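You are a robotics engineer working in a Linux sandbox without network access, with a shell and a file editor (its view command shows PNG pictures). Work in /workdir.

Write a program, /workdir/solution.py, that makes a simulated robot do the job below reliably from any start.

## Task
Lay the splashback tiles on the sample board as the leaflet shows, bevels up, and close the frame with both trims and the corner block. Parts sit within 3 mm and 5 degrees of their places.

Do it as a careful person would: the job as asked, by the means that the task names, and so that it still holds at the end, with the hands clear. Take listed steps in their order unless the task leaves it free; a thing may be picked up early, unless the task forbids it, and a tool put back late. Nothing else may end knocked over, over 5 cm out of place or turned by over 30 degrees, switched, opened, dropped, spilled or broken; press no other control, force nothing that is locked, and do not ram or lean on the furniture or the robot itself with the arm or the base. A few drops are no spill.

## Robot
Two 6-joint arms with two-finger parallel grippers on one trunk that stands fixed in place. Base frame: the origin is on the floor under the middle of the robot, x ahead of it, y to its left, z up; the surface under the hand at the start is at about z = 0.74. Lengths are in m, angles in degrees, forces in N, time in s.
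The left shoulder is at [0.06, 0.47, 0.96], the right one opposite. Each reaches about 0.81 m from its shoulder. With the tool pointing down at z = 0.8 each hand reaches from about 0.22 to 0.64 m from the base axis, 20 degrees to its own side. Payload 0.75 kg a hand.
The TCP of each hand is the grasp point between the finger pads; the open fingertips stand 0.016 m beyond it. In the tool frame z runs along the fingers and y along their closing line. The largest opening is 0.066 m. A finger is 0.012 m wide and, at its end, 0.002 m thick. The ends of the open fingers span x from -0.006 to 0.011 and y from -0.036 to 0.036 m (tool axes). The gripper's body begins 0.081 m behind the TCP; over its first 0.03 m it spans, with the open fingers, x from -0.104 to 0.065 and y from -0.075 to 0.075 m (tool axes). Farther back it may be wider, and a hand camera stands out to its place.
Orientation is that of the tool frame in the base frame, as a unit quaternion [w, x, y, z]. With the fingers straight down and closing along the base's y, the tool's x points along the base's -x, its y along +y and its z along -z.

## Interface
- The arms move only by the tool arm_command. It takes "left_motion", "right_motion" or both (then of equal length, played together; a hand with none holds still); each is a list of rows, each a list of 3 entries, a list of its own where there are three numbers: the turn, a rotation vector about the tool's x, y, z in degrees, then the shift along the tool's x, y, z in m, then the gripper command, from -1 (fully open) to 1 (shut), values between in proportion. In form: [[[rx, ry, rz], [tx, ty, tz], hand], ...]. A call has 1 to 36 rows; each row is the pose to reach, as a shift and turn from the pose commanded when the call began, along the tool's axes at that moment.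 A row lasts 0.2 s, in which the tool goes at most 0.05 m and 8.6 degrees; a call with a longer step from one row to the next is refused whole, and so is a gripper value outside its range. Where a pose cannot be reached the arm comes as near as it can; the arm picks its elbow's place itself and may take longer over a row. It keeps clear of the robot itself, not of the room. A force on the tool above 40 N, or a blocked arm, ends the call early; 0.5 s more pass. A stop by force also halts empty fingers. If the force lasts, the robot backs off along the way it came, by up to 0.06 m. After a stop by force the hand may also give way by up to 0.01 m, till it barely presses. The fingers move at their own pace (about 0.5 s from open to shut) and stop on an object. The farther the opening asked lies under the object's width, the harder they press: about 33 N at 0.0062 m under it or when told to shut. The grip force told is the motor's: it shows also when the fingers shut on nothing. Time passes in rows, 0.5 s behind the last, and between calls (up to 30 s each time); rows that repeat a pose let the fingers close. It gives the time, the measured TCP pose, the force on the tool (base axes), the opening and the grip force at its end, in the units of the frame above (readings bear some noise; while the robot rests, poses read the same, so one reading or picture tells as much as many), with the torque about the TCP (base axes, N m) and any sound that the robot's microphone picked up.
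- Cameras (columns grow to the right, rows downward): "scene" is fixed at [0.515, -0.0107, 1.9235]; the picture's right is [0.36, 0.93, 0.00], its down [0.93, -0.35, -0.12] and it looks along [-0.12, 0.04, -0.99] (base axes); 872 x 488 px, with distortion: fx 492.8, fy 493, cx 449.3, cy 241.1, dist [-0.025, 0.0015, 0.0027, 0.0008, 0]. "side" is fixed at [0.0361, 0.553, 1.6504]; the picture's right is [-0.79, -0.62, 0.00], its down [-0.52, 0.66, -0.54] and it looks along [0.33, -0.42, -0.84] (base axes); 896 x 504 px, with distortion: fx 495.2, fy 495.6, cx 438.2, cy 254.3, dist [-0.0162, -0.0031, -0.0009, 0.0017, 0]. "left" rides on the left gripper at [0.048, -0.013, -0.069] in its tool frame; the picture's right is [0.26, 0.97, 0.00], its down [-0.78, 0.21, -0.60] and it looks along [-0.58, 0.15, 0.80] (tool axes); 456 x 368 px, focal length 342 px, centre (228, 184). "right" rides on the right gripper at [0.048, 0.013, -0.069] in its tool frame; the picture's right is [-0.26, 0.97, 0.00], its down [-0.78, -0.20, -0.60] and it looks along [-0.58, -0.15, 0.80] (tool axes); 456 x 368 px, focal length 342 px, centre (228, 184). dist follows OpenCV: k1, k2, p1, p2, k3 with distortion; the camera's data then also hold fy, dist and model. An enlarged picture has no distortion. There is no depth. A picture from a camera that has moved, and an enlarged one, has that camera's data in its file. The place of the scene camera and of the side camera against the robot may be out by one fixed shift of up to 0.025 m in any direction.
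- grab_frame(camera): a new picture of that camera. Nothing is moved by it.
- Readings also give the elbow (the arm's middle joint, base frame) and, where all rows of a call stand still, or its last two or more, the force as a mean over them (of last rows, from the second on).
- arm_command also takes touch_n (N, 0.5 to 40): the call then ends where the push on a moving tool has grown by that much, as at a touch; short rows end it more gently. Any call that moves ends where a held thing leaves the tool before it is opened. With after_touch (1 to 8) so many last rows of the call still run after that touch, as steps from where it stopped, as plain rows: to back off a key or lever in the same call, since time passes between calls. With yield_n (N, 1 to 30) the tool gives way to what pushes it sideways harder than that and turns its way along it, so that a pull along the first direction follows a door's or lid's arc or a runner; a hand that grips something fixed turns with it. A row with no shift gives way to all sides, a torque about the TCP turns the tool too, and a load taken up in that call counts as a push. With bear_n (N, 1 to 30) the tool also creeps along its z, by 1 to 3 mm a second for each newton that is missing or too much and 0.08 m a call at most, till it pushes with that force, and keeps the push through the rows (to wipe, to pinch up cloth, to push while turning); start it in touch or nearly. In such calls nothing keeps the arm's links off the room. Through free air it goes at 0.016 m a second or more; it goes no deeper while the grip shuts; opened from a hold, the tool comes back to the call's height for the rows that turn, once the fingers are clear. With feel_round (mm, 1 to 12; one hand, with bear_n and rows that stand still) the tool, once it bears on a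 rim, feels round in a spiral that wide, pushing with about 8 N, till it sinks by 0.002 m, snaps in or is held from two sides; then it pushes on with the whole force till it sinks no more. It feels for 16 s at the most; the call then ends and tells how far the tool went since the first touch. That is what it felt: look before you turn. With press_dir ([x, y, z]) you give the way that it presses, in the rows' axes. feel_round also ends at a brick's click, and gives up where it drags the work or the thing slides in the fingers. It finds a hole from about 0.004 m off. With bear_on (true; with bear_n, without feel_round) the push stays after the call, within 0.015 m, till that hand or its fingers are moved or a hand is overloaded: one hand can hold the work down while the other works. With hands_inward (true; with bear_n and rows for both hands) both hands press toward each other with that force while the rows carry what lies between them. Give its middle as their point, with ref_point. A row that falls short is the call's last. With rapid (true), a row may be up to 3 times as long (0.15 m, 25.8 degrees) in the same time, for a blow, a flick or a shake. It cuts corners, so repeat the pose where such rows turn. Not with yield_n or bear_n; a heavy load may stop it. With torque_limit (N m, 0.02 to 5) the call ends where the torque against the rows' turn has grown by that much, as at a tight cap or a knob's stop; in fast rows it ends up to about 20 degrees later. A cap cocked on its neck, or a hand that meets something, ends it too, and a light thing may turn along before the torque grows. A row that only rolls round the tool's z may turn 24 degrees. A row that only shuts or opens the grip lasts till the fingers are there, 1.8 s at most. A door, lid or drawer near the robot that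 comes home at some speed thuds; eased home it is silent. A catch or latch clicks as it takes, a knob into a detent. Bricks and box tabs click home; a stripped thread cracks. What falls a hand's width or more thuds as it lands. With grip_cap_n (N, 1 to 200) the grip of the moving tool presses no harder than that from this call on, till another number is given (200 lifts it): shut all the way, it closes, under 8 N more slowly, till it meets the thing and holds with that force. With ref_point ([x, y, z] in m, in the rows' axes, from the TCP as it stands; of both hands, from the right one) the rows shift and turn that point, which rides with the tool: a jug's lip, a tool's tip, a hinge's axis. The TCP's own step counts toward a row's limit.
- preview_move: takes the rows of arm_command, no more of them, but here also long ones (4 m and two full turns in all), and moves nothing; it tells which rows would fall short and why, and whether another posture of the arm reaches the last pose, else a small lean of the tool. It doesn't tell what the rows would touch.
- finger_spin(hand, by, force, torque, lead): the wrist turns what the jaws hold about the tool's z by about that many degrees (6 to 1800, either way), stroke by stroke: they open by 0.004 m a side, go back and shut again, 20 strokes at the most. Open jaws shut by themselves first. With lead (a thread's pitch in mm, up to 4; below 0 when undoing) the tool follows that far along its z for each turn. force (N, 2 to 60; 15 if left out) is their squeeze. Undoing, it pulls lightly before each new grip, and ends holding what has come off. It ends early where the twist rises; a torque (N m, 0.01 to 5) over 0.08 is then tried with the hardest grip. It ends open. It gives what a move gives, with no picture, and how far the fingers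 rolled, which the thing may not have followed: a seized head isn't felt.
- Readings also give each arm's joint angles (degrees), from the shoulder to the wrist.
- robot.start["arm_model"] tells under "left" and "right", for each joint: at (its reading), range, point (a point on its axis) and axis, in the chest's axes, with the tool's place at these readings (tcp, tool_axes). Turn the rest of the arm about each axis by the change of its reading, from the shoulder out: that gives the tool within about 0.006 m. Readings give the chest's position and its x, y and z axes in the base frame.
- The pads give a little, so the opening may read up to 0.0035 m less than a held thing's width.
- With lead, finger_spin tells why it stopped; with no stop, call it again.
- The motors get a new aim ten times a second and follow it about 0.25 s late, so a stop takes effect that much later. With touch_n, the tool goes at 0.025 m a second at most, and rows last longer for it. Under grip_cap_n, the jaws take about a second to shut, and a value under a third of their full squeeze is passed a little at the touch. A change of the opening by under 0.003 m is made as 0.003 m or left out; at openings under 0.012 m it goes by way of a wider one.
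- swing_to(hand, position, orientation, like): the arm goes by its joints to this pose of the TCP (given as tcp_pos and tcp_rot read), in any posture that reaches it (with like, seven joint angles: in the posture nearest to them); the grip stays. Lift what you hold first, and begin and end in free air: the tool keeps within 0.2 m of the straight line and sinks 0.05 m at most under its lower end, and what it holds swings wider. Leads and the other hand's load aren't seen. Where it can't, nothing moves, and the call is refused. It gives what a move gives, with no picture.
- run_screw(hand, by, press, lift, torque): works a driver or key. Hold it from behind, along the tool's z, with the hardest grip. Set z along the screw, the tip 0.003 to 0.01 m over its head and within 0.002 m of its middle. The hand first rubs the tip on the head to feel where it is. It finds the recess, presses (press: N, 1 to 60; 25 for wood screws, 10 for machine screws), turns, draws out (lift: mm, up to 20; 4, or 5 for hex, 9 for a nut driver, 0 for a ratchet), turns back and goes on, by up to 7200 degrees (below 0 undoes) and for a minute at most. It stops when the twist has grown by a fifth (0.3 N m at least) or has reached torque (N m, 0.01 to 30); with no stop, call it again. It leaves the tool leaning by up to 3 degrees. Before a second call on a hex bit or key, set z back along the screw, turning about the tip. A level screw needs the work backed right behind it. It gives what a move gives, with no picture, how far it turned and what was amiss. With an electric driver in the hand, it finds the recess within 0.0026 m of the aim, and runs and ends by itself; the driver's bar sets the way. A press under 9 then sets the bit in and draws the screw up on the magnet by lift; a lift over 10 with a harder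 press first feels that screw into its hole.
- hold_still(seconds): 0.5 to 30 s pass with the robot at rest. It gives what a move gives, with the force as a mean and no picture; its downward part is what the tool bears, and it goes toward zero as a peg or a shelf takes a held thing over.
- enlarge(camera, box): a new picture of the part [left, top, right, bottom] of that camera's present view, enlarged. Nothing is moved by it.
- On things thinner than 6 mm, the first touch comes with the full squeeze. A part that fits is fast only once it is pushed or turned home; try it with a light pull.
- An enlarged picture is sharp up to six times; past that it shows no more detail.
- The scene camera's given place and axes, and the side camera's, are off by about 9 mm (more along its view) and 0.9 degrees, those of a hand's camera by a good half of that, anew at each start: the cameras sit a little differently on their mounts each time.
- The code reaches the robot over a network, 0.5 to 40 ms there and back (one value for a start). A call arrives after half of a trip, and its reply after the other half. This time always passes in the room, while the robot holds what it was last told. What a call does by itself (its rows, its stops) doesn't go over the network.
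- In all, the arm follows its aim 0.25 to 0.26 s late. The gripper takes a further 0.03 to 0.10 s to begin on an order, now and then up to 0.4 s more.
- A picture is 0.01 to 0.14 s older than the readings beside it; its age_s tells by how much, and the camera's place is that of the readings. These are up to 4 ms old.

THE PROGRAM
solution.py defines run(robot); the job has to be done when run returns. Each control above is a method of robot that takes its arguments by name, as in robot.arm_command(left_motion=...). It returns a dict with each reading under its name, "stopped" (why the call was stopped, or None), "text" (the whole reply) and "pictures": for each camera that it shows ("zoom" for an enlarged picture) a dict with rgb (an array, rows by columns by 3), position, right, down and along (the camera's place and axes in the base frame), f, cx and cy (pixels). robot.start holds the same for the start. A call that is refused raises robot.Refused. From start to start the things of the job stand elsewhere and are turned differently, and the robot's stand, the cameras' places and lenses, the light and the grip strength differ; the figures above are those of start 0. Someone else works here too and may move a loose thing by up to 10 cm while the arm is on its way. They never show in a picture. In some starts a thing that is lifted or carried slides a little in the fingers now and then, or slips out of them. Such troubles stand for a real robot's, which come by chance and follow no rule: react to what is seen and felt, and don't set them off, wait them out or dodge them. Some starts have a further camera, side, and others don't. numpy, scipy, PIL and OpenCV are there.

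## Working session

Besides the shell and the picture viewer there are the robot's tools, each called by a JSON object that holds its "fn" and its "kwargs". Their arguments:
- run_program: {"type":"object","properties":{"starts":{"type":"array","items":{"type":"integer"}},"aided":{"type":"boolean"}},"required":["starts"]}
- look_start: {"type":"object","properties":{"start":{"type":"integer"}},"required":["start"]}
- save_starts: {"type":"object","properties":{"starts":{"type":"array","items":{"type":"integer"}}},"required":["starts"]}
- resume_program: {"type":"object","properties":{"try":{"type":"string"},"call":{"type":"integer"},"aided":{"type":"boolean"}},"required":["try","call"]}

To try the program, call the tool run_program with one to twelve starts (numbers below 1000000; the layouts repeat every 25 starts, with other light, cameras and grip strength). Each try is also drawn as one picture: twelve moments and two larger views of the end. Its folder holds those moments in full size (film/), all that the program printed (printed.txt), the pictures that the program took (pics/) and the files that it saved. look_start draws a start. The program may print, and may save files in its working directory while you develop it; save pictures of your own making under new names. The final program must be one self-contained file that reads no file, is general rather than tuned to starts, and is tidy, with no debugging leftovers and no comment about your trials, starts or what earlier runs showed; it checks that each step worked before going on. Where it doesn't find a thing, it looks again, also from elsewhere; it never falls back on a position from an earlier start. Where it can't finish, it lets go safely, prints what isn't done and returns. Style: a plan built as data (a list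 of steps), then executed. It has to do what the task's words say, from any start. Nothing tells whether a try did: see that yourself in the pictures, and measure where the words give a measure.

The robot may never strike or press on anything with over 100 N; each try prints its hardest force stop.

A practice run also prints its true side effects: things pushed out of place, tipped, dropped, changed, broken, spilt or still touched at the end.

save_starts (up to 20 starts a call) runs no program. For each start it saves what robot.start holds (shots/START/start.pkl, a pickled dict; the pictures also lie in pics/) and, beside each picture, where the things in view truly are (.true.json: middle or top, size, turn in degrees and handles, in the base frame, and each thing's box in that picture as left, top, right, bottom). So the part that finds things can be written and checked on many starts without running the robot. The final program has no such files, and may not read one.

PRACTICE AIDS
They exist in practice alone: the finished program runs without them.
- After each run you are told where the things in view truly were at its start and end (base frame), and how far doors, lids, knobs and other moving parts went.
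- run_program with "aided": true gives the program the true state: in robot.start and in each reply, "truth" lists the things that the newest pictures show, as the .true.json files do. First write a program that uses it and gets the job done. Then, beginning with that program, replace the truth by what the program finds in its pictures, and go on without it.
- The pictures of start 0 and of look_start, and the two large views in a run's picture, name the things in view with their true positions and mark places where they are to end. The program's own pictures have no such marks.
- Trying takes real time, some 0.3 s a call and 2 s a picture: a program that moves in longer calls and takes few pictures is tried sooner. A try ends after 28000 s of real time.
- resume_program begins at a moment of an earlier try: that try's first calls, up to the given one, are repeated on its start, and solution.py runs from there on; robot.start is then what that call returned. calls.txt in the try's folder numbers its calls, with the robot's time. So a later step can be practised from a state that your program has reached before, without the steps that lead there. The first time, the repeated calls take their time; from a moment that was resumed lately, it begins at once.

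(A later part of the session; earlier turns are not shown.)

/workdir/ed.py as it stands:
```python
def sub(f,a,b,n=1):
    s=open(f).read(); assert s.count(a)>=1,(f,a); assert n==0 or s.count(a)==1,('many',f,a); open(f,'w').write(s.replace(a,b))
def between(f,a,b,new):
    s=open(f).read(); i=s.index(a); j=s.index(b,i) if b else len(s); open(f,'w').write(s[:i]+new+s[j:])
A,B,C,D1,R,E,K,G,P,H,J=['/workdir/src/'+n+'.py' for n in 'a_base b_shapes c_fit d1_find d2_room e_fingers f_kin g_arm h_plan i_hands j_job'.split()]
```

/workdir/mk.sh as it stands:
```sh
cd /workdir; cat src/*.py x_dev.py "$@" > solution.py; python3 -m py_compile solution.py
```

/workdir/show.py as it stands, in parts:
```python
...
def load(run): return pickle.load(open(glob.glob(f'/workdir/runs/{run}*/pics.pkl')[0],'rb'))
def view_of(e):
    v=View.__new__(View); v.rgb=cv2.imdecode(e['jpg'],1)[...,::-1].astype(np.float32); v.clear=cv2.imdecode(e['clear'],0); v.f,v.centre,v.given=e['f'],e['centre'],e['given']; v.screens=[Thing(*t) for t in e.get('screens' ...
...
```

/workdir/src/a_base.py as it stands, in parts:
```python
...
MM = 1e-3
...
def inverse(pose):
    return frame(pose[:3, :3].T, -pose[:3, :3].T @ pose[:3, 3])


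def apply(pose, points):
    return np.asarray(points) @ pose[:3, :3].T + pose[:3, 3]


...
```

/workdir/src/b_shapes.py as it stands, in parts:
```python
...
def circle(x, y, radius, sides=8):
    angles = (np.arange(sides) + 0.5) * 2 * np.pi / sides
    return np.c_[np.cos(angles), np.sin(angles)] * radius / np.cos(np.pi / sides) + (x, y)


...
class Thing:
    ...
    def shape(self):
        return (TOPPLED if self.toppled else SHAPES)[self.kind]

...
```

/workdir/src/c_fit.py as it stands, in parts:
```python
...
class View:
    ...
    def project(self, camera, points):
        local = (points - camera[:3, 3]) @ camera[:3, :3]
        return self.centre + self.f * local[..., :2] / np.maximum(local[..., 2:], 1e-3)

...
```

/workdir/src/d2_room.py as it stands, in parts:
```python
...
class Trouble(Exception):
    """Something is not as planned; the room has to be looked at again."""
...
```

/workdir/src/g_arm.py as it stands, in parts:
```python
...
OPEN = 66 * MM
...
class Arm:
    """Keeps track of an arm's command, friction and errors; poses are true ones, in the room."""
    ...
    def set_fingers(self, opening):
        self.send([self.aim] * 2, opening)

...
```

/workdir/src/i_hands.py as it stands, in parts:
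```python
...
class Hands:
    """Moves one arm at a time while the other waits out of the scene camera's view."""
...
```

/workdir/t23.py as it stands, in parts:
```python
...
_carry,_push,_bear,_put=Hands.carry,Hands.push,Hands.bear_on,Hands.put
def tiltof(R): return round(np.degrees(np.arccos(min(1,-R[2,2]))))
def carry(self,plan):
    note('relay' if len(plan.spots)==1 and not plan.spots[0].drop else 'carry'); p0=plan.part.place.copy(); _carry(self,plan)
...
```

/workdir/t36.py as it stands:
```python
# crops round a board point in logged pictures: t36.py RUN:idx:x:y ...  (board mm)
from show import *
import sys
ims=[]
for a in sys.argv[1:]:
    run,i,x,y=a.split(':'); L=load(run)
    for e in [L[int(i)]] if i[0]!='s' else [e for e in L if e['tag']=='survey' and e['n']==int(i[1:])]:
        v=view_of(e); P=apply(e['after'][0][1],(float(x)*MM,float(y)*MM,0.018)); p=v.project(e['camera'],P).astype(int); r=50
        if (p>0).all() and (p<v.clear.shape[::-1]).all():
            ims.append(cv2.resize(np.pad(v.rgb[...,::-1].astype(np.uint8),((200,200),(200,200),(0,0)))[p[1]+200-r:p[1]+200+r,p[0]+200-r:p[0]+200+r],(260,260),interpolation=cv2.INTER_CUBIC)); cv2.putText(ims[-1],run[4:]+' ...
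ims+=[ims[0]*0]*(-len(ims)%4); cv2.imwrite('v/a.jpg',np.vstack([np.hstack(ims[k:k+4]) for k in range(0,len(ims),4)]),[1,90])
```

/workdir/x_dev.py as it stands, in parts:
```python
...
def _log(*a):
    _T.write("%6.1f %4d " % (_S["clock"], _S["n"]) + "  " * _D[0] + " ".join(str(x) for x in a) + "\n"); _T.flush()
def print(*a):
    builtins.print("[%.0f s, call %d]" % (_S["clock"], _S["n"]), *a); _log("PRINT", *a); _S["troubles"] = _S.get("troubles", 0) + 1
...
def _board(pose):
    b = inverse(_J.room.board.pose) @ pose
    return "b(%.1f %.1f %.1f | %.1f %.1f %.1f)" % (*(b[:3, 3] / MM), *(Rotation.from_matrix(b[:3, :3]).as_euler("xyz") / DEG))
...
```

```bash
cd /workdir && python3 - <<'EOF'
from ed import *
sub('t23.py',"    return r\nHands.carry","    return 0.0\nHands.carry")
EOF
cat > x_drop2.py <<'EOF'
# dev: frame parts only; lets each fall twice
PLAN = [PLAN[0], *PLAN[-4:-1]]
_DROP = dict(armed=False, done={}, rng=None)
_MAXTROUBLES = 30
_put2 = Hands.put
def put(self, arm, spots):
    part = arm.load
    if _DROP["rng"] is None: _DROP["rng"] = np.random.default_rng(int(abs(self.room.camera[0, 3]) * 1e7))
    _DROP["armed"] = _DROP["done"].get(part.kind, 0) < 2
    if _DROP["armed"]: _DROP["done"][part.kind] = _DROP["done"].get(part.kind, 0) + 1
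    return _put2(self, arm, spots)
Hands.put = put
_follow2 = Arm.follow
def follow(self, path, opening=None, free=True):
    if _DROP["armed"] and self.load:
        _DROP["armed"] = False
        k = max(int(len(path) * _DROP["rng"].uniform(0.3, 0.95)), 2); shut = self.opening
        _follow2(self, path[:k]); _log("DROP", self.load.kind, _board(self.tool @ inverse(self.grip)))
        _follow2(self, path[k:k + 3] or path[-1:], min(shut + 22 * MM, OPEN)); self.set_fingers(shut)
        raise Trouble("dropped for a test")
    return _follow2(self, path, opening, free)
Arm.follow = follow
EOF
bash mk.sh x_drop2.py; cat sm.py tr.sh
```

```text
# one line per step: moves and where the newest tile ended
import sys,re,glob
for d in sorted(glob.glob('runs/%s*/trace.txt'%sys.argv[1])):
    print('==',d); line=''; seen={}
    for l in open(d):
        w=l.split()
        if 'DO (' in l:
            if line: print(line)
            line='%4.0f %s:'%(float(w[0]),re.sub(r"the |tile |in |row |place |[\[\]'(),]",'',l[l.index('DO')+3:].strip())[:28])
        elif 'CARRY' in l: line+=' C%s%s'%(w[3][0],re.search(r'tilt (\d+)',l).group(1))
        elif 'PUSH' in l: line+=' P%s'%w[3][0]
        elif 'BEAR_ON' in l: line+=' B%s'%w[3][0]+('' if re.search(r'shift \[[-0. ]*\]',l) else 'drag')
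        elif 'bear_on:' in l: line+='(%s)'%w[-1]
        elif 'thread:' in l or ('set_down:' in l and 'False' in l): line+=' %s%s'%(w[2][0],w[-1][0])
        elif "DROP" in l: line+=" DROP"+l[l.index("b("):l.index("|")].replace("b","")+")"
        elif "SCOUT" in l: line+=" SCOUT"
        elif 'PRINT' in l: line+=' !['+' '.join(w[3:])[:70]+']'
        elif 'survey:' in l:
            now=dict(x.split(':') for x in l[l.index('laid:')+5:].split() if 'b(' not in x); line+=''.join(' <'+re.sub(r'\.\d','',x).replace('_',' ')+'>' for x in w if ':b(' in x)
                a=[float(x) for x in re.split('[,/]',v)]
                if k not in seen or max(abs(p-q) for p,q in zip(a,seen[k]))>0.45: line+=' %s:%.1f,%.1f'%(k,a[0],a[1])+('/%.0f'%a[2] if abs(a[2])>1 else ''); seen[k]=a
            if 'missing []' not in l: line+=' '+re.search(r'missing \[.*?\]',l).group(0)
    print(line)
# tr.sh RUN [pattern] : filtered trace
grep -v "joints allow a turn about the tool's z of: \[[-0-9., ]*\]\"\]$" runs/$1*/trace.txt | grep -E "${2:-.}" | sed -E 's/ +/ /g; s/\[ /[/g; s/refuted $//; s/tool moved/tm/; s/ fits 1//' 
```

{"fn": "run_program", "kwargs": {"starts": [103,104,107,108]}}

```text
start 103: the program ran to its end; ended at 1836 s after 1016 calls; force stops 0; side effects: none; picture: runs/027_start103/film.png
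truly, at the start (base frame, m): black tile middle [0.384, 0.435, 0.745], turned 125.0 degrees; black tile middle [0.73, 0.39, 0.745], turned -86.0 degrees; black tile middle [0.406, -0.299, 0.745], turned -143.0 degrees; grey half tile middle [0.396, -0.506, 0.745], turned -25.0 degrees; grey tile middle [0.396, 0.285, 0.745], turned -84.0 degrees; grey tile middle [0.497, 0.199, 0.745], turned -60.0 degrees; grey half tile middle [0.596, -0.344, 0.745], turned 11.0 degrees; black tile middle [0.68, 0.244, 0.745], turned -38.0 degrees; green tile middle [0.5, -0.547, 0.745], turned 25.0 degrees; black tile middle [0.617, 0.401, 0.745], turned 115.0 degrees; grey half tile middle [0.481, -0.405, 0.745], turned 97.0 degrees; grey tile middle [0.501, 0.339, 0.745], turned -100.0 degrees; grey tile middle [0.497, 0.438, 0.745], turned 2.0 degrees; grey half tile middle [0.58, -0.436, 0.745], turned 50.0 degrees; short oak trim middle [0.719, -0.406, 0.747], turned 50.0 degrees; long oak trim middle [0.387, -0.058, 0.747], turned -85.0 degrees
truly, at the end (base frame, m): black tile middle [0.384, 0.435, 0.745], turned 125.0 degrees; black tile middle [0.73, 0.39, 0.745], turned -86.0 degrees; black tile middle [0.406, -0.299, 0.745], turned -143.0 degrees; grey half tile middle [0.396, -0.506, 0.745], turned -25.0 degrees; grey tile middle [0.396, 0.285, 0.745], turned -84.0 degrees; grey tile middle [0.497, 0.199, 0.745], turned -60.0 degrees; grey half tile middle [0.596, -0.344, 0.745], turned 11.0 degrees; black tile middle [0.68, 0.244, 0.745], turned -38.0 degrees; green tile middle [0.5, -0.547, 0.745], turned 25.0 degrees; black tile middle [0.617, 0.401, 0.745], turned 115.0 degrees; grey half tile middle [0.481, -0.405, 0.745], turned 97.0 degrees; grey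 tile middle [0.501, 0.339, 0.745], turned -100.0 degrees; grey tile middle [0.497, 0.438, 0.745], turned 2.0 degrees; grey half tile middle [0.58, -0.436, 0.745], turned 50.0 degrees; short oak trim middle [0.719, -0.406, 0.747], turned 50.0 degrees; long oak trim middle [0.387, -0.058, 0.747], turned -85.0 degrees
[107 s, call 57] Trouble: dropped for a test.
[310 s, call 177] Trouble: the corner block on the corner pin does not go down.
[509 s, call 294] Trouble: the corner block on the corner pin does not go down.
[718 s, call 406] Trouble: the corner block on the corner pin does not go down.
[1002 s, call 554] Trouble: the corner block on the corner pin does not go down.
[1209 s, call 667] Trouble: the corner block on the corner pin does not go down.
[1414 s, call 780] Trouble: the corner block on the corner pin does not go down.
[1620 s, call 896] Trouble: the corner block on the corner pin does not go down.
[1836 s, call 1016] Trouble: the corner block on the corner pin does not go down.
[1836 s, call 1016] Not done: the black tile in row 1, place 1; the black tile in row 1, place 2; the black tile in row 1, place 3; the half tile in row 2, place 1; the grey tile in row 2, place 2; the grey tile in row 2, place 3; the half tile in row 2, place 4; the black tile in row 3, place 1; the green tile in row 3, place 2; the black tile in row 3, place 3; the half tile in row 4, place 1; the grey tile in row 4, place 2; the grey tile in row 4, place 3; the half tile in row 4, place 4; the corner block on the corner pin; the long trim on the near pins; the short trim on the right pins.
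cpu 229 s

start 104: the program ran to its end; ended at 374 s after 263 calls; force stops 0; side effects: panel corner on the floor; picture: runs/027_start104/film.png
truly, at the start (base frame, m): black tile middle [0.612, 0.344, 0.745], turned -67.0 degrees; black tile middle [0.414, 0.066, 0.745], turned 88.0 degrees; black tile middle [0.469, -0.488, 0.745], turned 94.0 degrees; grey half tile middle [0.392, -0.394, 0.745], turned 26.0 degrees; grey tile middle [0.401, 0.184, 0.745], turned 23.0 degrees; grey tile middle [0.727, 0.237, 0.745], turned 160.0 degrees; grey half tile middle [0.681, -0.333, 0.745], turned -116.0 degrees; black tile middle [0.612, 0.091, 0.745], turned -80.0 degrees; green tile middle [0.441, -0.586, 0.745], turned -5.0 degrees; black tile middle [0.424, 0.349, 0.745], turned -174.0 degrees; grey half tile middle [0.595, -0.544, 0.745], turned -133.0 degrees; grey tile middle [0.386, 0.273, 0.745], turned -175.0 degrees; grey tile middle [0.53, 0.161, 0.745], turned -96.0 degrees; grey half tile middle [0.759, -0.549, 0.745], turned 14.0 degrees; short oak trim middle [0.622, -0.416, 0.747], turned -13.0 degrees; long oak trim middle [0.355, -0.112, 0.747], turned -93.0 degrees
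truly, at the end (base frame, m): black tile middle [0.612, 0.344, 0.745], turned -67.0 degrees; black tile middle [0.414, 0.066, 0.745], turned 88.0 degrees; black tile middle [0.469, -0.488, 0.745], turned 94.0 degrees; grey half tile middle [0.392, -0.394, 0.745], turned 26.0 degrees; grey tile middle [0.401, 0.184, 0.745], turned 23.0 degrees; grey tile middle [0.727, 0.237, 0.745], turned 160.0 degrees; grey half tile middle [0.681, -0.333, 0.745], turned -116.0 degrees; black tile middle [0.612, 0.091, 0.745], turned -80.0 degrees; green tile middle [0.441, -0.586, 0.745], turned -5.0 degrees; black tile middle [0.424, 0.349, 0.745], turned -174.0 degrees; grey half tile middle [0.595, -0.544, 0.745], turned -133.0 degrees; grey tile middle [0.386, 0.273, 0.745], turned -175.0 degrees; grey tile middle [0.53, 0.161, 0.745], turned -96.0 degrees; grey half tile middle [0.759, -0.549, 0.745], turned 14.0 degrees; short oak trim middle [0.622, -0.416, 0.747], turned -13.0 degrees; long oak trim middle [0.355, -0.112, 0.747], turned -93.0 degrees
[101 s, call 56] Trouble: dropped for a test.
[221 s, call 141] Trouble: no corner block can be reached.
[239 s, call 157] Trouble: no corner block can be reached.
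[239 s, call 169] Trouble: no corner block can be reached.
[324 s, call 211] Trouble: no corner block can be reached.
[341 s, call 227] Trouble: no corner block can be reached.
[341 s, call 239] Trouble: no corner block can be reached.
[341 s, call 251] Trouble: no corner block can be reached.
[341 s, call 263] Trouble: no corner block can be reached.
[341 s, call 263] Not done: the black tile in row 1, place 1; the black tile in row 1, place 2; the black tile in row 1, place 3; the half tile in row 2, place 1; the grey tile in row 2, place 2; the grey tile in row 2, place 3; the half tile in row 2, place 4; the black tile in row 3, place 1; the green tile in row 3, place 2; the black tile in row 3, place 3; the half tile in row 4, place 1; the grey tile in row 4, place 2; the grey tile in row 4, place 3; the half tile in row 4, place 4; the corner block on the corner pin; the long trim on the near pins; the short trim on the right pins.
cpu 126 s

start 107: the program ran to its end; ended at 1594 s after 910 calls; force stops 0; side effects: none; picture: runs/027_start107/film.png
truly, at the start (base frame, m): black tile middle [0.407, 0.447, 0.745], turned -76.0 degrees; black tile middle [0.771, 0.378, 0.745], turned 162.0 degrees; black tile middle [0.496, -0.404, 0.745], turned -148.0 degrees; grey half tile middle [0.447, -0.212, 0.745], turned -71.0 degrees; grey tile middle [0.41, 0.306, 0.745], turned -95.0 degrees; grey tile middle [0.558, 0.434, 0.745], turned -85.0 degrees; grey half tile middle [0.729, -0.365, 0.745], turned -97.0 degrees; black tile middle [0.656, 0.335, 0.745], turned -88.0 degrees; green tile middle [0.383, -0.37, 0.745], turned 98.0 degrees; black tile middle [0.666, 0.481, 0.745], turned 104.0 degrees; grey half tile middle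 [0.402, -0.114, 0.745], turned -178.0 degrees; grey tile middle [0.49, 0.45, 0.745], turned -90.0 degrees; grey tile middle [0.56, 0.297, 0.745], turned -63.0 degrees; grey half tile middle [0.404, 0.005, 0.745], turned -176.0 degrees; short oak trim middle [0.608, -0.235, 0.747], turned 161.0 degrees; long oak trim middle [0.345, 0.052, 0.747], turned 91.0 degrees
truly, at the end (base frame, m): black tile middle [0.407, 0.447, 0.745], turned -76.0 degrees; black tile middle [0.771, 0.378, 0.745], turned 162.0 degrees; black tile middle [0.496, -0.404, 0.745], turned -148.0 degrees; grey half tile middle [0.447, -0.212, 0.745], turned -71.0 degrees; grey tile middle [0.41, 0.306, 0.745], turned -95.0 degrees; grey tile middle [0.558, 0.434, 0.745], turned -85.0 degrees; grey half tile middle [0.729, -0.365, 0.745], turned -97.0 degrees; black tile middle [0.656, 0.335, 0.745], turned -88.0 degrees; green tile middle [0.383, -0.37, 0.745], turned 98.0 degrees; black tile middle [0.666, 0.481, 0.745], turned 104.0 degrees; grey half tile middle [0.402, -0.114, 0.745], turned -178.0 degrees; grey tile middle [0.49, 0.45, 0.745], turned -90.0 degrees; grey tile middle [0.56, 0.297, 0.745], turned -63.0 degrees; grey half tile middle [0.404, 0.005, 0.745], turned -176.0 degrees; short oak trim middle [0.608, -0.235, 0.747], turned 161.0 degrees; long oak trim middle [0.345, 0.052, 0.747], turned 91.0 degrees
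[102 s, call 54] Trouble: dropped for a test.
[150 s, call 86] Trouble: dropped for a test.
[363 s, call 208] Trouble: the corner block on the corner pin does not go down.
[555 s, call 317] Trouble: the corner block on the corner pin does not go down.
[819 s, call 461] Trouble: the corner block on the corner pin does not go down.
[1017 s, call 575] Trouble: the corner block on the corner pin does not go down.
[1212 s, call 688] Trouble: the corner block on the corner pin does not go down.
[1406 s, call 801] Trouble: the corner block on the corner pin does not go down.
[1594 s, call 910] Trouble: the corner block on the corner pin does not go down.
[1594 s, call 910] Not done: the black tile in row 1, place 1; the black tile in row 1, place 2; the black tile in row 1, place 3; the half tile in row 2, place 1; the grey tile in row 2, place 2; the grey tile in row 2, place 3; the half tile in row 2, place 4; the black tile in row 3, place 1; the green tile in row 3, place 2; the black tile in row 3, place 3; the half tile in row 4, place 1; the grey tile in row 4, place 2; the grey tile in row 4, place 3; the half tile in row 4, place 4; the corner block on the corner pin; the long trim on the near pins; the short trim on the right pins.
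cpu 204 s

start 108: the program ran to its end; ended at 405 s after 300 calls; force stops 0; side effects: none; picture: runs/027_start108/film.png
truly, at the start (base frame, m): black tile middle [0.34, 0.468, 0.745], turned -83.0 degrees; black tile middle [0.44, 0.218, 0.745], turned 70.0 degrees; black tile middle [0.352, -0.283, 0.745], turned -179.0 degrees; grey half tile middle [0.53, -0.297, 0.745], turned -120.0 degrees; grey tile middle [0.345, 0.244, 0.745], turned -75.0 degrees; grey tile middle [0.714, 0.324, 0.745], turned 64.0 degrees; grey half tile middle [0.699, -0.469, 0.745], turned -79.0 degrees; black tile middle [0.607, 0.212, 0.745], turned 104.0 degrees; green tile middle [0.338, -0.415, 0.745], turned -54.0 degrees; black tile middle [0.588, 0.345, 0.745], turned 60.0 degrees; grey half tile middle [0.47, -0.408, 0.745], turned 22.0 degrees; grey tile middle [0.466, 0.401, 0.745], turned 42.0 degrees; grey tile middle [0.525, 0.215, 0.745], turned -88.0 degrees; grey half tile middle [0.67, -0.293, 0.745], turned -114.0 degrees; short oak trim middle [0.658, -0.384, 0.747], turned -17.0 degrees; long oak trim middle [0.351, -0.026, 0.747], turned -94.0 degrees
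truly, at the end (base frame, m): black tile middle [0.34, 0.468, 0.745], turned -83.0 degrees; black tile middle [0.44, 0.218, 0.745], turned 70.0 degrees; black tile middle [0.352, -0.283, 0.745], turned -179.0 degrees; grey half tile middle [0.53, -0.297, 0.745], turned -120.0 degrees; grey tile middle [0.345, 0.244, 0.745], turned -75.0 degrees; grey tile middle [0.714, 0.324, 0.745], turned 64.0 degrees; grey half tile middle [0.699, -0.469, 0.745], turned -79.0 degrees; black tile middle [0.607, 0.212, 0.745], turned 104.0 degrees; green tile middle [0.338, -0.415, 0.745], turned -54.0 degrees; black tile middle [0.588, 0.345, 0.745], turned 60.0 degrees; grey half tile middle [0.47, -0.408, 0.745], turned 22.0 degrees; grey tile middle [0.466, 0.401, 0.745], turned 42.0 degrees; grey tile middle [0.525, 0.215, 0.745], turned -88.0 degrees; grey half tile middle [0.67, -0.293, 0.745], turned -114.0 degrees; short oak trim middle [0.515, -0.207, 0.759], turned 0.0 degrees; long oak trim middle [0.407, -0.05, 0.759], turned -90.0 degrees
[99 s, call 53] Trouble: dropped for a test.
[127 s, call 75] Trouble: dropped for a test.
[209 s, call 145] Trouble: dropped for a test.
[232 s, call 167] Trouble: dropped for a test.
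[308 s, call 226] Trouble: dropped for a test.
[334 s, call 249] Trouble: dropped for a test.
[405 s, call 300] Not done: the black tile in row 1, place 1; the black tile in row 1, place 2; the black tile in row 1, place 3; the half tile in row 2, place 1; the grey tile in row 2, place 2; the grey tile in row 2, place 3; the half tile in row 2, place 4; the black tile in row 3, place 1; the green tile in row 3, place 2; the black tile in row 3, place 3; the half tile in row 4, place 1; the grey tile in row 4, place 2; the grey tile in row 4, place 3; the half tile in row 4, place 4.
cpu 65 s
```

```bash
cd /workdir && python3 sm.py 027 | cut -c1-1500
```

```text
== runs/027_start103/trace.txt
   0 prepare :
  86 pin corner block on corner p: Cr0 DROP(-165.6 -437.6 38.8 ) ![Trouble: dropped for a test.] <corner-TOPPLED:b(-185 -432 -0 | -0 -0 78)> Pr <corner-TOPPLED:b(-191 -430 -0 | -0 -0 76)> Pr <corner-TOPPLED:b(-199 -427 -0 | -0 -0 72)> Pr <corner-TOPPLED:b(-205 -425 -0 | -0 -0 69)> Pr <corner-TOPPLED:b(-197 -429 -0 | -0 -0 65)> Pr <corner-TOPPLED:b(-202 -425 -0 | 0 -0 63)> Pr <corner-TOPPLED:b(-194 -430 -0 | 0 -0 57)> Pr <corner-TOPPLED:b(-188 -433 -0 | 0 -0 56)> Pr <corner-TOPPLED:b(-182 -438 -0 | 0 -0 56)> Pr <corner-TOPPLED:b(-176 -441 -0 | 0 -0 55)> Pr <corner-TOPPLED:b(-170 -445 -0 | 0 -0 56)> ![Trouble: the corner block on the corner pin does not go down.] <corner-TOPPLED:b(-170 -445 -0 | 0 -0 56)> Pr <corner-TOPPLED:b(-165 -448 -0 | 0 -0 56)> Pr <corner-TOPPLED:b(-162 -450 -0 | 0 -0 57)> Pr <corner-TOPPLED:b(-155 -454 -0 | 0 -0 56)> Pr <corner-TOPPLED:b(-149 -458 -0 | 0 -0 57)> Pr <corner-TOPPLED:b(-144 -462 -0 | 0 -0 57)> Pr <corner-TOPPLED:b(-137 -466 -0 | 0 -0 57)> Pr <corner-TOPPLED:b(-130 -471 -0 | 0 -0 56)> Pr <corner-TOPPLED:b(-122 -475 -0 | 0 -0 56)> Pr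 <corner-TOPPLED:b(-113 -481 -0 | 0 -0 56)> Pr <corner-TOPPLED:b(-119 -478 -0 | 0 -0 55)> ![Trouble: the corner block on the corner pin does not go down.] <corner-TOPPLED:b(-119 -477 -0 | 0 -0 56)> Pr <corner-TOPPLED:b(-111 -483 -0 | 0 -0 56)> Pr <corner-TOPPLED:b(-118 -478 -0 | 0 -0 56)> Pr <corner-TOPPLED:b(-112 -482 -0 | 0 -0 57)> Pr <corner-TOPPLED:b(-116 -479 -0 | 0 -0 56)> Pr <corner-TOPPLED:b(-110 -483 -0 |
== runs/027_start104/trace.txt
   0 prepare :
  82 pin corner block on corner p: Cr0 DROP(-216.9 -304.0 37.6 ) ![Trouble: dropped for a test.] <corner-TOPPLED:b(-236 -300 -0 | 0 -0 75)> Pr <corner-TOPPLED:b(-307 -299 -0 | 0 -0 70)> Pr <corner-TOPPLED:b(-316 -295 -0 | 0 -0 66)> Pr <corner-TOPPLED:b(-325 -290 -0 | 0 -0 66)> Pr missing ['corner block'] missing ['corner block'] SCOUT ![Trouble: no corner block can be reached.] <corner-TOPPLED:b(341 -564 -0 | -0 -0 98)> ![Trouble: no corner block can be reached.] <corner-TOPPLED:b(341 -564 -0 | -0 -0 98)> ![Trouble: no corner block can be reached.] <corner-TOPPLED:b(341 -564 -0 | -0 -0 98)> ![Trouble: no corner block can be reached.] <corner-TOPPLED:b(341 -564 -0 | -0 -0 98)> ![Trouble: no corner block can be reached.] <corner-TOPPLED:b(341 -564 -0 | -0 -0 98)> ![Trouble: no corner block can be reached.] <corner-TOPPLED:b(341 -564 -0 | -0 -0 98)> ![Trouble: no corner block can be reached.] <corner-TOPPLED:b(341 -564 -0 | -0 -0 98)> ![Trouble: no corner block can be reached.] ![Not done: the black tile in row 1, place 1; the black tile in row 1, p]
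== runs/027_start107/trace.txt
   0 prepare :
  82 pin corner block on corner p: Cr0 DROP(-222.6 -323.8 38.2 ) ![Trouble: dropped for a test.] <corner-TOPPLED:b(-219 -358 -0 | 0 -0 14)> Pr <corner-TOPPLED:b(-219 -353 -0 | 0 -0 16)> Cr0 DROP(-219.3 -353.1 36.3 ) ![Trouble: dropped for a test.] <corner-TOPPLED:b(-219 -353 -0 | 0 -0 18)> Cr0 <corner-TOPPLED:b(-214 -348 -0 | 0 -0 30)> Pr <corner-TOPPLED:b(-212 -353 -0 | 0 -0 29)> Pr <corner-TOPPLED:b(-214 -347 -0 | 0 -0 28)> Pr <corner-TOPPLED:b(-211 -353 -0 | 0 -0 29)> Pr <corner-TOPPLED:b(-216 -345 -0 | 0 -0 31)> Pr <corner-TOPPLED:b(-212 -351 -0 | 0 -0 32)> Pr <corner-TOPPLED:b(-215 -345 -0 | 0 -0 34)> Pr <corner-TOPPLED:b(-211 -351 -0 | 0 -0 32)> Pr <corner-TOPPLED:b(-214 -345 -0 | 0 -0 31)> Pr <corner-TOPPLED:b(-211 -350 -0 | 0 -0 32)> ![Trouble: the corner block on the corner pin does not go down.] <corner-TOPPLED:b(-211 -350 -0 | 0 -0 31)> Pr <corner-TOPPLED:b(-216 -342 -0 | 0 -0 32)> Pr <corner-TOPPLED:b(-214 -345 -0 | 0 -0 32)> Pr <corner-TOPPLED:b(-211 -349 -0 | 0 -0 32)> Pr <corner-TOPPLED:b(-215 -343 -0 | 0 -0 32)> Pr <corner-TOPPLED:b(-212 -348 -0 | 0 -0 31)> Pr <corner-TOPPLED:b(-216 -340 -0 | 0 -0 31)> Pr <corner-TOPPLED:b(-214 -344 -0 | 0 -0 32)> Pr <corner-TOPPLED:b(-212 -346 -0 | 0 -0 33)> Pr <corner-TOPPLED:b(-209 -352 -0 | 0 -0 31)> Pr <corner-TOPPLED:b(-213 -345 -0 | 0 -0 32)> ![Trouble: the corner block on the corner pin does not go down.] <corner-TOPPLED:b(-213 -345 -0 | 0 -0 32)> Pr <corner-TOPPLED:b(-210 -349 -0 | 0 -0 31)> Pr <corner-TOPPLED:b(-213 
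== runs/027_start108/trace.txt
   0 prepare :
  78 pin corner block on corner p: Cr0 DROP(-60.5 -476.4 39.8 ) ![Trouble: dropped for a test.] Cr0 DROP(-72.0 -449.7 41.1 ) ![Trouble: dropped for a test.] Cr12 tF tF tT 14:0.1,-0.2/-2 Br(-0.0)
 198 pin long trim on near pins: Cr0 DROP(-264.7 -125.1 42.4 ) ![Trouble: dropped for a test.] 14:0.2,-0.1/-2 Cr0 DROP(-252.5 -128.6 38.2 ) ![Trouble: dropped for a test.] Cr0 tT 15:0.3,-0.4 Br(0.2) Br(0.0)
 292 pin short trim on right pins: Cr12 DROP(-17.5 -376.8 41.0 ) ![Trouble: dropped for a test.] <short:b(-19 -374 5 | 0 3 159)> 14:0.2,-0.4/-2 Cr0 DROP(-56.0 -336.1 44.9 ) ![Trouble: dropped for a test.] Cr0 tT 14:-0.3,-0.3 16:-0.2,0.4 Br(0.6) Br(0.4) ![Not done: the black tile in row 1, place 1; the black tile in row 1, p]
```

```bash
cd /workdir && grep -h "survey:" runs/027_start103/trace.txt | sed -n 2,5p | cut -c1-140; grep -h "survey:" runs/027_start104/trace.txt | sed -n 2,6p | cut -c1-140;  grep -h "survey:" runs/027_start107/trace.txt | sed -n 2,7p | cut -c1-140; bash tr.sh 027_start103 | sed -n '/PUSH/,$p' | head -14 | cut -c1-200
```

```text
 113.8   73   survey: pics to #34; 17 parts, missing []; laid:  corner-TOPPLED:b(-185.7_-432.3_-0.0_|_-0.0_-0.0_78.5)
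 141.9   83   survey: pics to #36; 17 parts, missing []; laid:  corner-TOPPLED:b(-191.6_-430.8_-0.0_|_-0.0_-0.0_76.4)
 161.7   94   survey: pics to #38; 17 parts, missing []; laid:  corner-TOPPLED:b(-199.7_-427.8_-0.0_|_-0.0_-0.0_72.7)
 180.6  104   survey: pics to #40; 17 parts, missing []; laid:  corner-TOPPLED:b(-205.6_-425.9_-0.0_|_-0.0_-0.0_69.0)
 107.9   72   survey: pics to #34; 17 parts, missing []; laid:  corner-TOPPLED:b(-236.5_-300.4_-0.0_|_0.0_-0.0_75.9)
 135.2   81   survey: pics to #36; 17 parts, missing []; laid:  corner-TOPPLED:b(-307.3_-299.3_-0.0_|_0.0_-0.0_70.9)
 152.9   91   survey: pics to #38; 17 parts, missing []; laid:  corner-TOPPLED:b(-316.6_-295.2_-0.0_|_0.0_-0.0_66.7)
 171.1  102   survey: pics to #40; 17 parts, missing []; laid:  corner-TOPPLED:b(-325.7_-290.4_-0.0_|_0.0_-0.0_66.4)
 187.7  111   survey: pics to #42; 16 parts, missing ['corner block']; laid: 
 109.5   67   survey: pics to #28; 17 parts, missing []; laid:  corner-TOPPLED:b(-219.1_-358.6_-0.0_|_0.0_-0.0_14.5)
 132.8   77   survey: pics to #30; 17 parts, missing []; laid:  corner-TOPPLED:b(-219.9_-353.1_-0.0_|_0.0_-0.0_16.9)
 157.1   99   survey: pics to #40; 17 parts, missing []; laid:  corner-TOPPLED:b(-219.3_-353.5_-0.0_|_0.0_-0.0_18.6)
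 188.9  114   survey: pics to #43; 17 parts, missing []; laid:  corner-TOPPLED:b(-214.6_-348.1_-0.0_|_0.0_-0.0_30.0)
 206.3  124   survey: pics to #45; 17 parts, missing []; laid:  corner-TOPPLED:b(-212.0_-353.3_-0.0_|_0.0_-0.0_29.0)
 225.6  134   survey: pics to #47; 17 parts, missing []; laid:  corner-TOPPLED:b(-214.6_-347.6_-0.0_|_0.0_-0.0_28.9)
 113.8 73 PUSH right corner block shift [-19.6 4.1 13. ] tilt 25 cost 0.3 expect 
 126.8 75 look#35 True share 0.97 of 142 tm [0.4 -0. -0.7] [-0. -0.1 0.1] 
 128.2 76 set_fingers: asked 0.0 width 0.0 force 25.7
 128.2 76 settle x0 [0.9 -1.5] -> [0.9 -1.5]
 129.8 77 glide: miss [-0.9 -0.1 -0.4] rot [0.2 0.2 0.1] F [-5.5 -0.5 2.4]
 129.8 77 descend: miss [-0.9 -0.1 -0.4] rot [0.2 0.2 0.1] F [-5.5 -0.5 2.4]
 131.6 78 glide: miss [0.8 -1.3 1.3] rot [0. 0. 0.2] F [8.8 -0.2 -4. ]
 132.3 79 settle x1 [1.8] -> [0.]
 133.4 80 glide: miss [1.3 0.9 1.1] rot [0. -0.4 0.1] F [1.9 0.5 -4.4]
 141.9 83 survey: pics to #36; 17 parts, missing []; laid: corner-TOPPLED:b(-191.6_-430.8_-0.0_|_-0.0_-0.0_76.4)
 141.9 83 PUSH right corner block shift [-19.4 4.8 13. ] tilt 25 cost 0.3 expect 
 148.6 85 look#37 True share 0.99 of 98 tm [-0.4 0.1 -0.1] [-0. -0. -0.] 
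 150.0 86 set_fingers: asked 0.0 width 0.0 force 25.9
 150.8 87 settle x1 [-0.5 3.1] -> [0.9 -1.1]
```

```bash
cd /workdir && python3 t36.py 027_start103:s73:-186:-432 027_start103:s83:-191:-431 027_start103:s94:-199:-428 027_start103:s104:-205:-426 027_start104:s72:-236:-300 027_start104:s81:-307:-299 027_start104:s91:-316:-295 027_start104:s102:-325:-290 027_start107:s67:-219:-358 027_start107:s77:-219:-353 027_start107:s99:-219:-353 027_start107:s114:-214:-348
```

```text
(no output)
```

View /workdir/v/a.jpg

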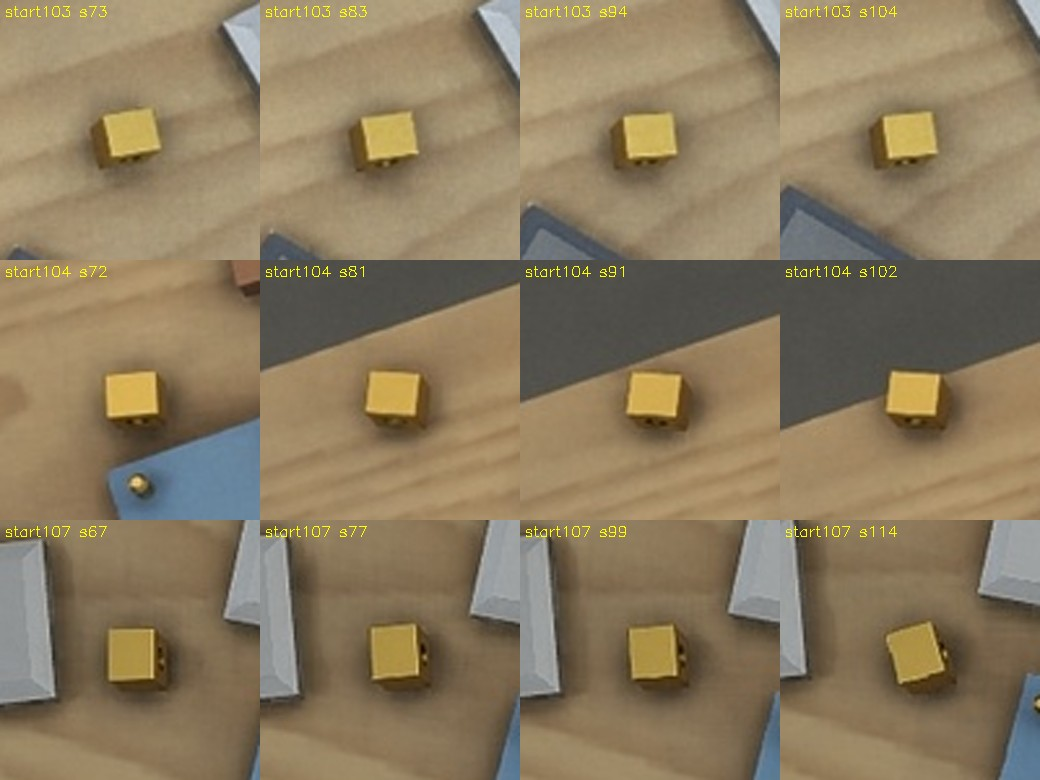

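```bash
cd /workdir && for d in runs/01[5-9]* runs/02[0-6]*; do [ -f $d/trace.txt ] && python3 - $d <<'EOF'
import sys,re
n=0; out=[]
for l in open(sys.argv[1]+'/trace.txt'):
    if ' PUT' in l: n+=1
    if 'PRINT' in l and ('not held' in l or 'leaves' in l or 'left the' in l or 'stopped' in l): out.append((n,l.split('Trouble:')[-1].strip()[:60]))
print(sys.argv[1][5:],'carries',n,out)
EOF
done
```

```text
015_start0 carries 21 []
016_start0 carries 0 []
017_start0 carries 4 []
018_start0 carries 4 []
019_start0 carries 2 [(0, 'the corner block is not held.'), (0, '90.0   50     PRINT While letting go: the corner block is no'), (1, 'the right arm was stopped: stopped in row 7 (right hand): th'), (1, '382.8  251     PRINT While letting go: the long trim is not ')]
020_start5 carries 3 []
021_start12 carries 17 [(1, 'the left arm was stopped: stopped in row 1 (left hand): the '), (2, 'the left arm was stopped: stopped in row 36 (left hand): the'), (2, '179.4  103     PRINT While letting go: the black tile is not')]
022_start3 carries 17 []
023_start31 carries 24 []
023_start37 carries 5 []
023_start45 carries 21 [(11, 'the right arm was stopped: stopped in row 5 (right hand): th'), (14, 'the right arm was stopped: stopped in row 12 (right hand): t'), (17, 'the left arm was stopped: stopped in row 9 (left hand): the ')]
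024_start101 carries 19 []
024_start102 carries 24 [(3, 'the left arm was stopped: stopped in row 32 (left hand): the'), (9, 'the right arm was stopped: stopped in row 14 (right hand): t'), (14, 'the left arm was stopped: stopped in row 11 (left hand): the')]
024_start109 carries 21 []
024_start110 carries 21 [(17, 'the left arm was stopped: stopped in row 1 (left hand): the ')]
024_start116 carries 22 []
024_start37 carries 19 []
025_start101 carries 2 []
025_start102 carries 2 []
025_start37 carries 2 []
026_start101 carries 2 []
026_start102 carries 7 []
026_start37 carries 2 []
```

```bash
cd /workdir && for r in 021_start12 023_start45 024_start102; do echo == $r; grep -B7 -A1 "PRINT Trouble: the .* arm was stopped" runs/$r/trace.txt | grep -E "CARRY|take:|PUT|PRINT|look#|glide|settle|TEXT" | sed -E 's/ +/ /g' | cut -c1-230; done; grep -E "CARRY" runs/024_start102/trace.txt | awk '{print $1,$4,$5,$6}' | tr '\n' ';'; echo; grep -E "CARRY" runs/023_start45/trace.txt | awk '{print $1,$4,$5,$6}' | tr '\n' ';'
```

```text
== 021_start12
 142.6 80 settle x0 [ 1.1 -0.6] -> [ 1.1 -0.6]
 144.2 81 glide: miss [ 2. -0.5 8.4] rot [-0.1 -0.6 -0.8] F [-7.8 5.7 23.9]
 145.2 82 TEXT ['stopped in row 1 (left hand): the force on the tool passed its limit at 40 N (the readings are from after the stop); the commanded pose is now the measured one']
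 145.2 82 PRINT Trouble: the left arm was stopped: stopped in row 1 (left hand): the force on the tool passed its limit at 40 N (the readings are from after the stop); the commanded pose is now the measured one.
 169.0 100 take: width 48.4 miss [ 0.3 -0.7 -1.1] rot [-0. -0.3 0.3] F [1.2 0.6 4.5]
 169.0 100 PUT 
 177.5 101 TEXT ['stopped in row 36 (left hand): the held thing left the tool; the commanded pose is now the measured one']
 177.5 101 PRINT Trouble: the left arm was stopped: stopped in row 36 (left hand): the held thing left the tool; the commanded pose is now the measured one.
== 023_start45
 722.1 459 take: width 47.9 miss [0.7 0.6 0.5] rot [ 0.1 0.2 -0. ] F [-4.9 -1.4 2.9]
 722.1 459 PUT 
 724.1 460 TEXT ['stopped in row 5 (right hand): the held thing left the tool; the commanded pose is now the measured one']
 724.1 460 PRINT Trouble: the right arm was stopped: stopped in row 5 (right hand): the held thing left the tool; the commanded pose is now the measured one.
 812.7 523 take: width 47.6 miss [1. 0.2 0.3] rot [ 0. -0.3 0.1] F [-4. -3. 4.5]
 812.7 523 PUT 
 816.1 524 TEXT ['stopped in row 12 (right hand): the held thing left the tool; the commanded pose is now the measured one']
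 816.1 524 PRINT Trouble: the right arm was stopped: stopped in row 12 (right hand): the held thing left the tool; the commanded pose is now the measured one.
 960.5 621 take: width 48.2 miss [ 1. 0.7 -1. ] rot [-0.1 -0. 0.3] F [-9.9 -1.4 3.4]
 960.5 621 PUT 
 963.0 622 TEXT ['stopped in row 9 (left hand): the held thing left the tool; the commanded pose is now the measured one']
 963.0 622 PRINT Trouble: the left arm was stopped: stopped in row 9 (left hand): the held thing left the tool; the commanded pose is now the measured one.
== 024_start102
 250.2 146 take: width 48.2 miss [ 0. -0.8 0.4] rot [-0.2 -0.1 0.2] F [-5.8 2. 5.4]
 250.2 146 PUT 
 257.5 147 TEXT ['stopped in row 32 (left hand): the held thing left the tool; the commanded pose is now the measured one']
 257.5 147 PRINT Trouble: the left arm was stopped: stopped in row 32 (left hand): the held thing left the tool; the commanded pose is now the measured one.
 544.9 344 take: width 47.8 miss [ 0.5 1.3 -0.5] rot [ 0.3 0. -0.1] F [-4.2 -0.2 4. ]
 544.9 344 PUT 
 548.7 345 TEXT ['stopped in row 14 (right hand): the held thing left the tool; the commanded pose is now the measured one']
 548.7 345 PRINT Trouble: the right arm was stopped: stopped in row 14 (right hand): the held thing left the tool; the commanded pose is now the measured one.
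 789.9 516 take: width 48.2 miss [ 0. -1.5 -1.5] rot [-0. -0.1 -0.1] F [-10.9 4. 4.5]
 789.9 516 PUT 
 793.0 517 TEXT ['stopped in row 11 (left hand): the held thing left the tool; the commanded pose is now the measured one']
 793.0 517 PRINT Trouble: the left arm was stopped: stopped in row 11 (left hand): the held thing left the tool; the commanded pose is now the measured one.
80.8 right black tile;155.6 left black tile;171.4 right black tile;238.7 left black tile;264.6 right black tile;332.8 right half tile;381.7 right grey tile;445.7 left grey tile;471.8 right grey tile;533.6 right half tile;556.0 right half tile;620.4 left black tile;688.6 right green tile;723.7 right green tile;778.3 left black tile;828.7 left black tile;854.2 right black tile;916.0 right half tile;1016.9 right half tile;1075.7 left grey tile;1140.3 left grey tile;1165.8 right grey tile;1315.0 right corner block;1388.4 right long trim;1466.3 right short trim;
79.8 left black tile;143.3 left black tile;207.5 left black tile;256.7 left half tile;318.0 left grey tile;380.6 left grey tile;427.4 left half tile;490.0 left black tile;551.1 right green tile;637.7 left black tile;709.0 right half tile;731.4 right half tile;763.1 left half tile;803.1 right half tile;823.2 right half tile;892.2 left grey tile;948.0 left grey tile;973.1 left grey tile;1128.3 right corner block;1175.4 left long trim;1218.8 right short trim;
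```

```bash
cd /workdir && grep -h "survey:" runs/027_start104/trace.txt | sed -n 7,9p | cut -c1-140; python3 t36.py 027_start104:s157:341:-564 027_start104:s169:341:-564; python3 - <<'EOF'
import cv2,glob,numpy as np
a=cv2.imread('/workdir/v/a.jpg')[:,:260]; f=sorted(glob.glob('/workdir/runs/027_start104/pics/*scene*.png'))[0]; b=cv2.imread(f); print(f,b.shape)
cv2.imwrite('/workdir/v/a.jpg',np.hstack([np.pad(a,((0,b.shape[0]-260),(0,0),(0,0))),b]))
EOF
```

```text
 187.7  123   survey: pics to #54; 16 parts, missing ['corner block']; laid: 
 239.2  157   survey: pics to #72; 17 parts, missing []; laid:  corner-TOPPLED:b(341.7_-564.4_-0.0_|_-0.0_-0.0_98.9)
 239.2  169   survey: pics to #84; 17 parts, missing []; laid:  corner-TOPPLED:b(341.7_-564.4_-0.0_|_-0.0_-0.0_98.9)
/workdir/runs/027_start104/pics/000_scene.png (488, 872, 3)Traceback (most recent call last):
  File "/workdir/t36.py", line 11, in <module>
    ims+=[ims[0]*0]*(-len(ims)%4); cv2.imwrite('v/a.jpg',np.vstack([np.hstack(ims[k:k+4]) for k in range(0,len(ims),4)]),[1,90])
          ~~~^^^
IndexError: list index out of range
Traceback (most recent call last):
  File "<stdin>", line 3, in <module>
ValueError: all the input array dimensions except for the concatenation axis must match exactly, but along dimension 0, the array at index 0 has size 1008 and the array at index 1 has size 488
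```

```bash
cd /workdir && cat > t40.py <<'EOF'
from show import *
L=load('027_start104'); ims=[]
for i,e in enumerate(L[54:73]):
    if e['tag'].startswith('look'):
        v=view_of(e); P=apply(e['after'][0][1],(0.3417,-0.5644,0.008)); p=v.project(e['camera'],P)
        if (p>0).all() and (p<v.clear.shape[::-1]).all():
            im=np.ascontiguousarray(v.rgb[...,::-1]).astype(np.uint8); cv2.circle(im,tuple(np.int32(p).tolist()),20,(0,0,255),1); ims.append(im); print(i+54,P,p)
cv2.imwrite('v/a.jpg',np.hstack(ims[-2:]))
EOF
python3 t40.py
```

```text
56 [ 0.94 -0.56  0.75] [440.71 359.36]
57 [ 0.94 -0.56  0.75] [385.28 302.56]
60 [ 0.94 -0.56  0.75] [144.66 333.53]
```

View /workdir/v/a.jpg

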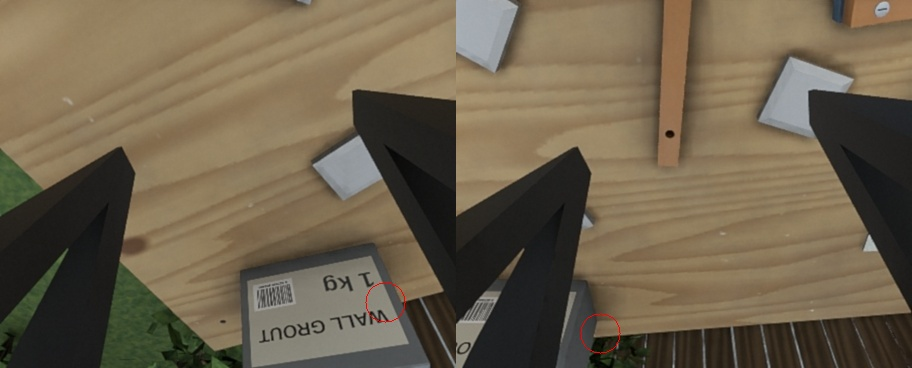

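```bash
cd /workdir && python3 - <<'EOF'
import cv2,numpy as np,glob
ims=[]
for s in range(25):
    f=sorted(glob.glob(f'shots/{s}/pics/*scene.png'))[0]; im=cv2.imread(f); im=cv2.resize(im,(380,213),interpolation=cv2.INTER_AREA); cv2.putText(im,str(s),(4,16),0,0.6,(0,255,255),2); ims.append(im)
cv2.imwrite('v/a.jpg',np.vstack([np.hstack(ims[k:k+5]) for k in range(0,25,5)]),[1,85])
EOF
```

```text
(no output)
```

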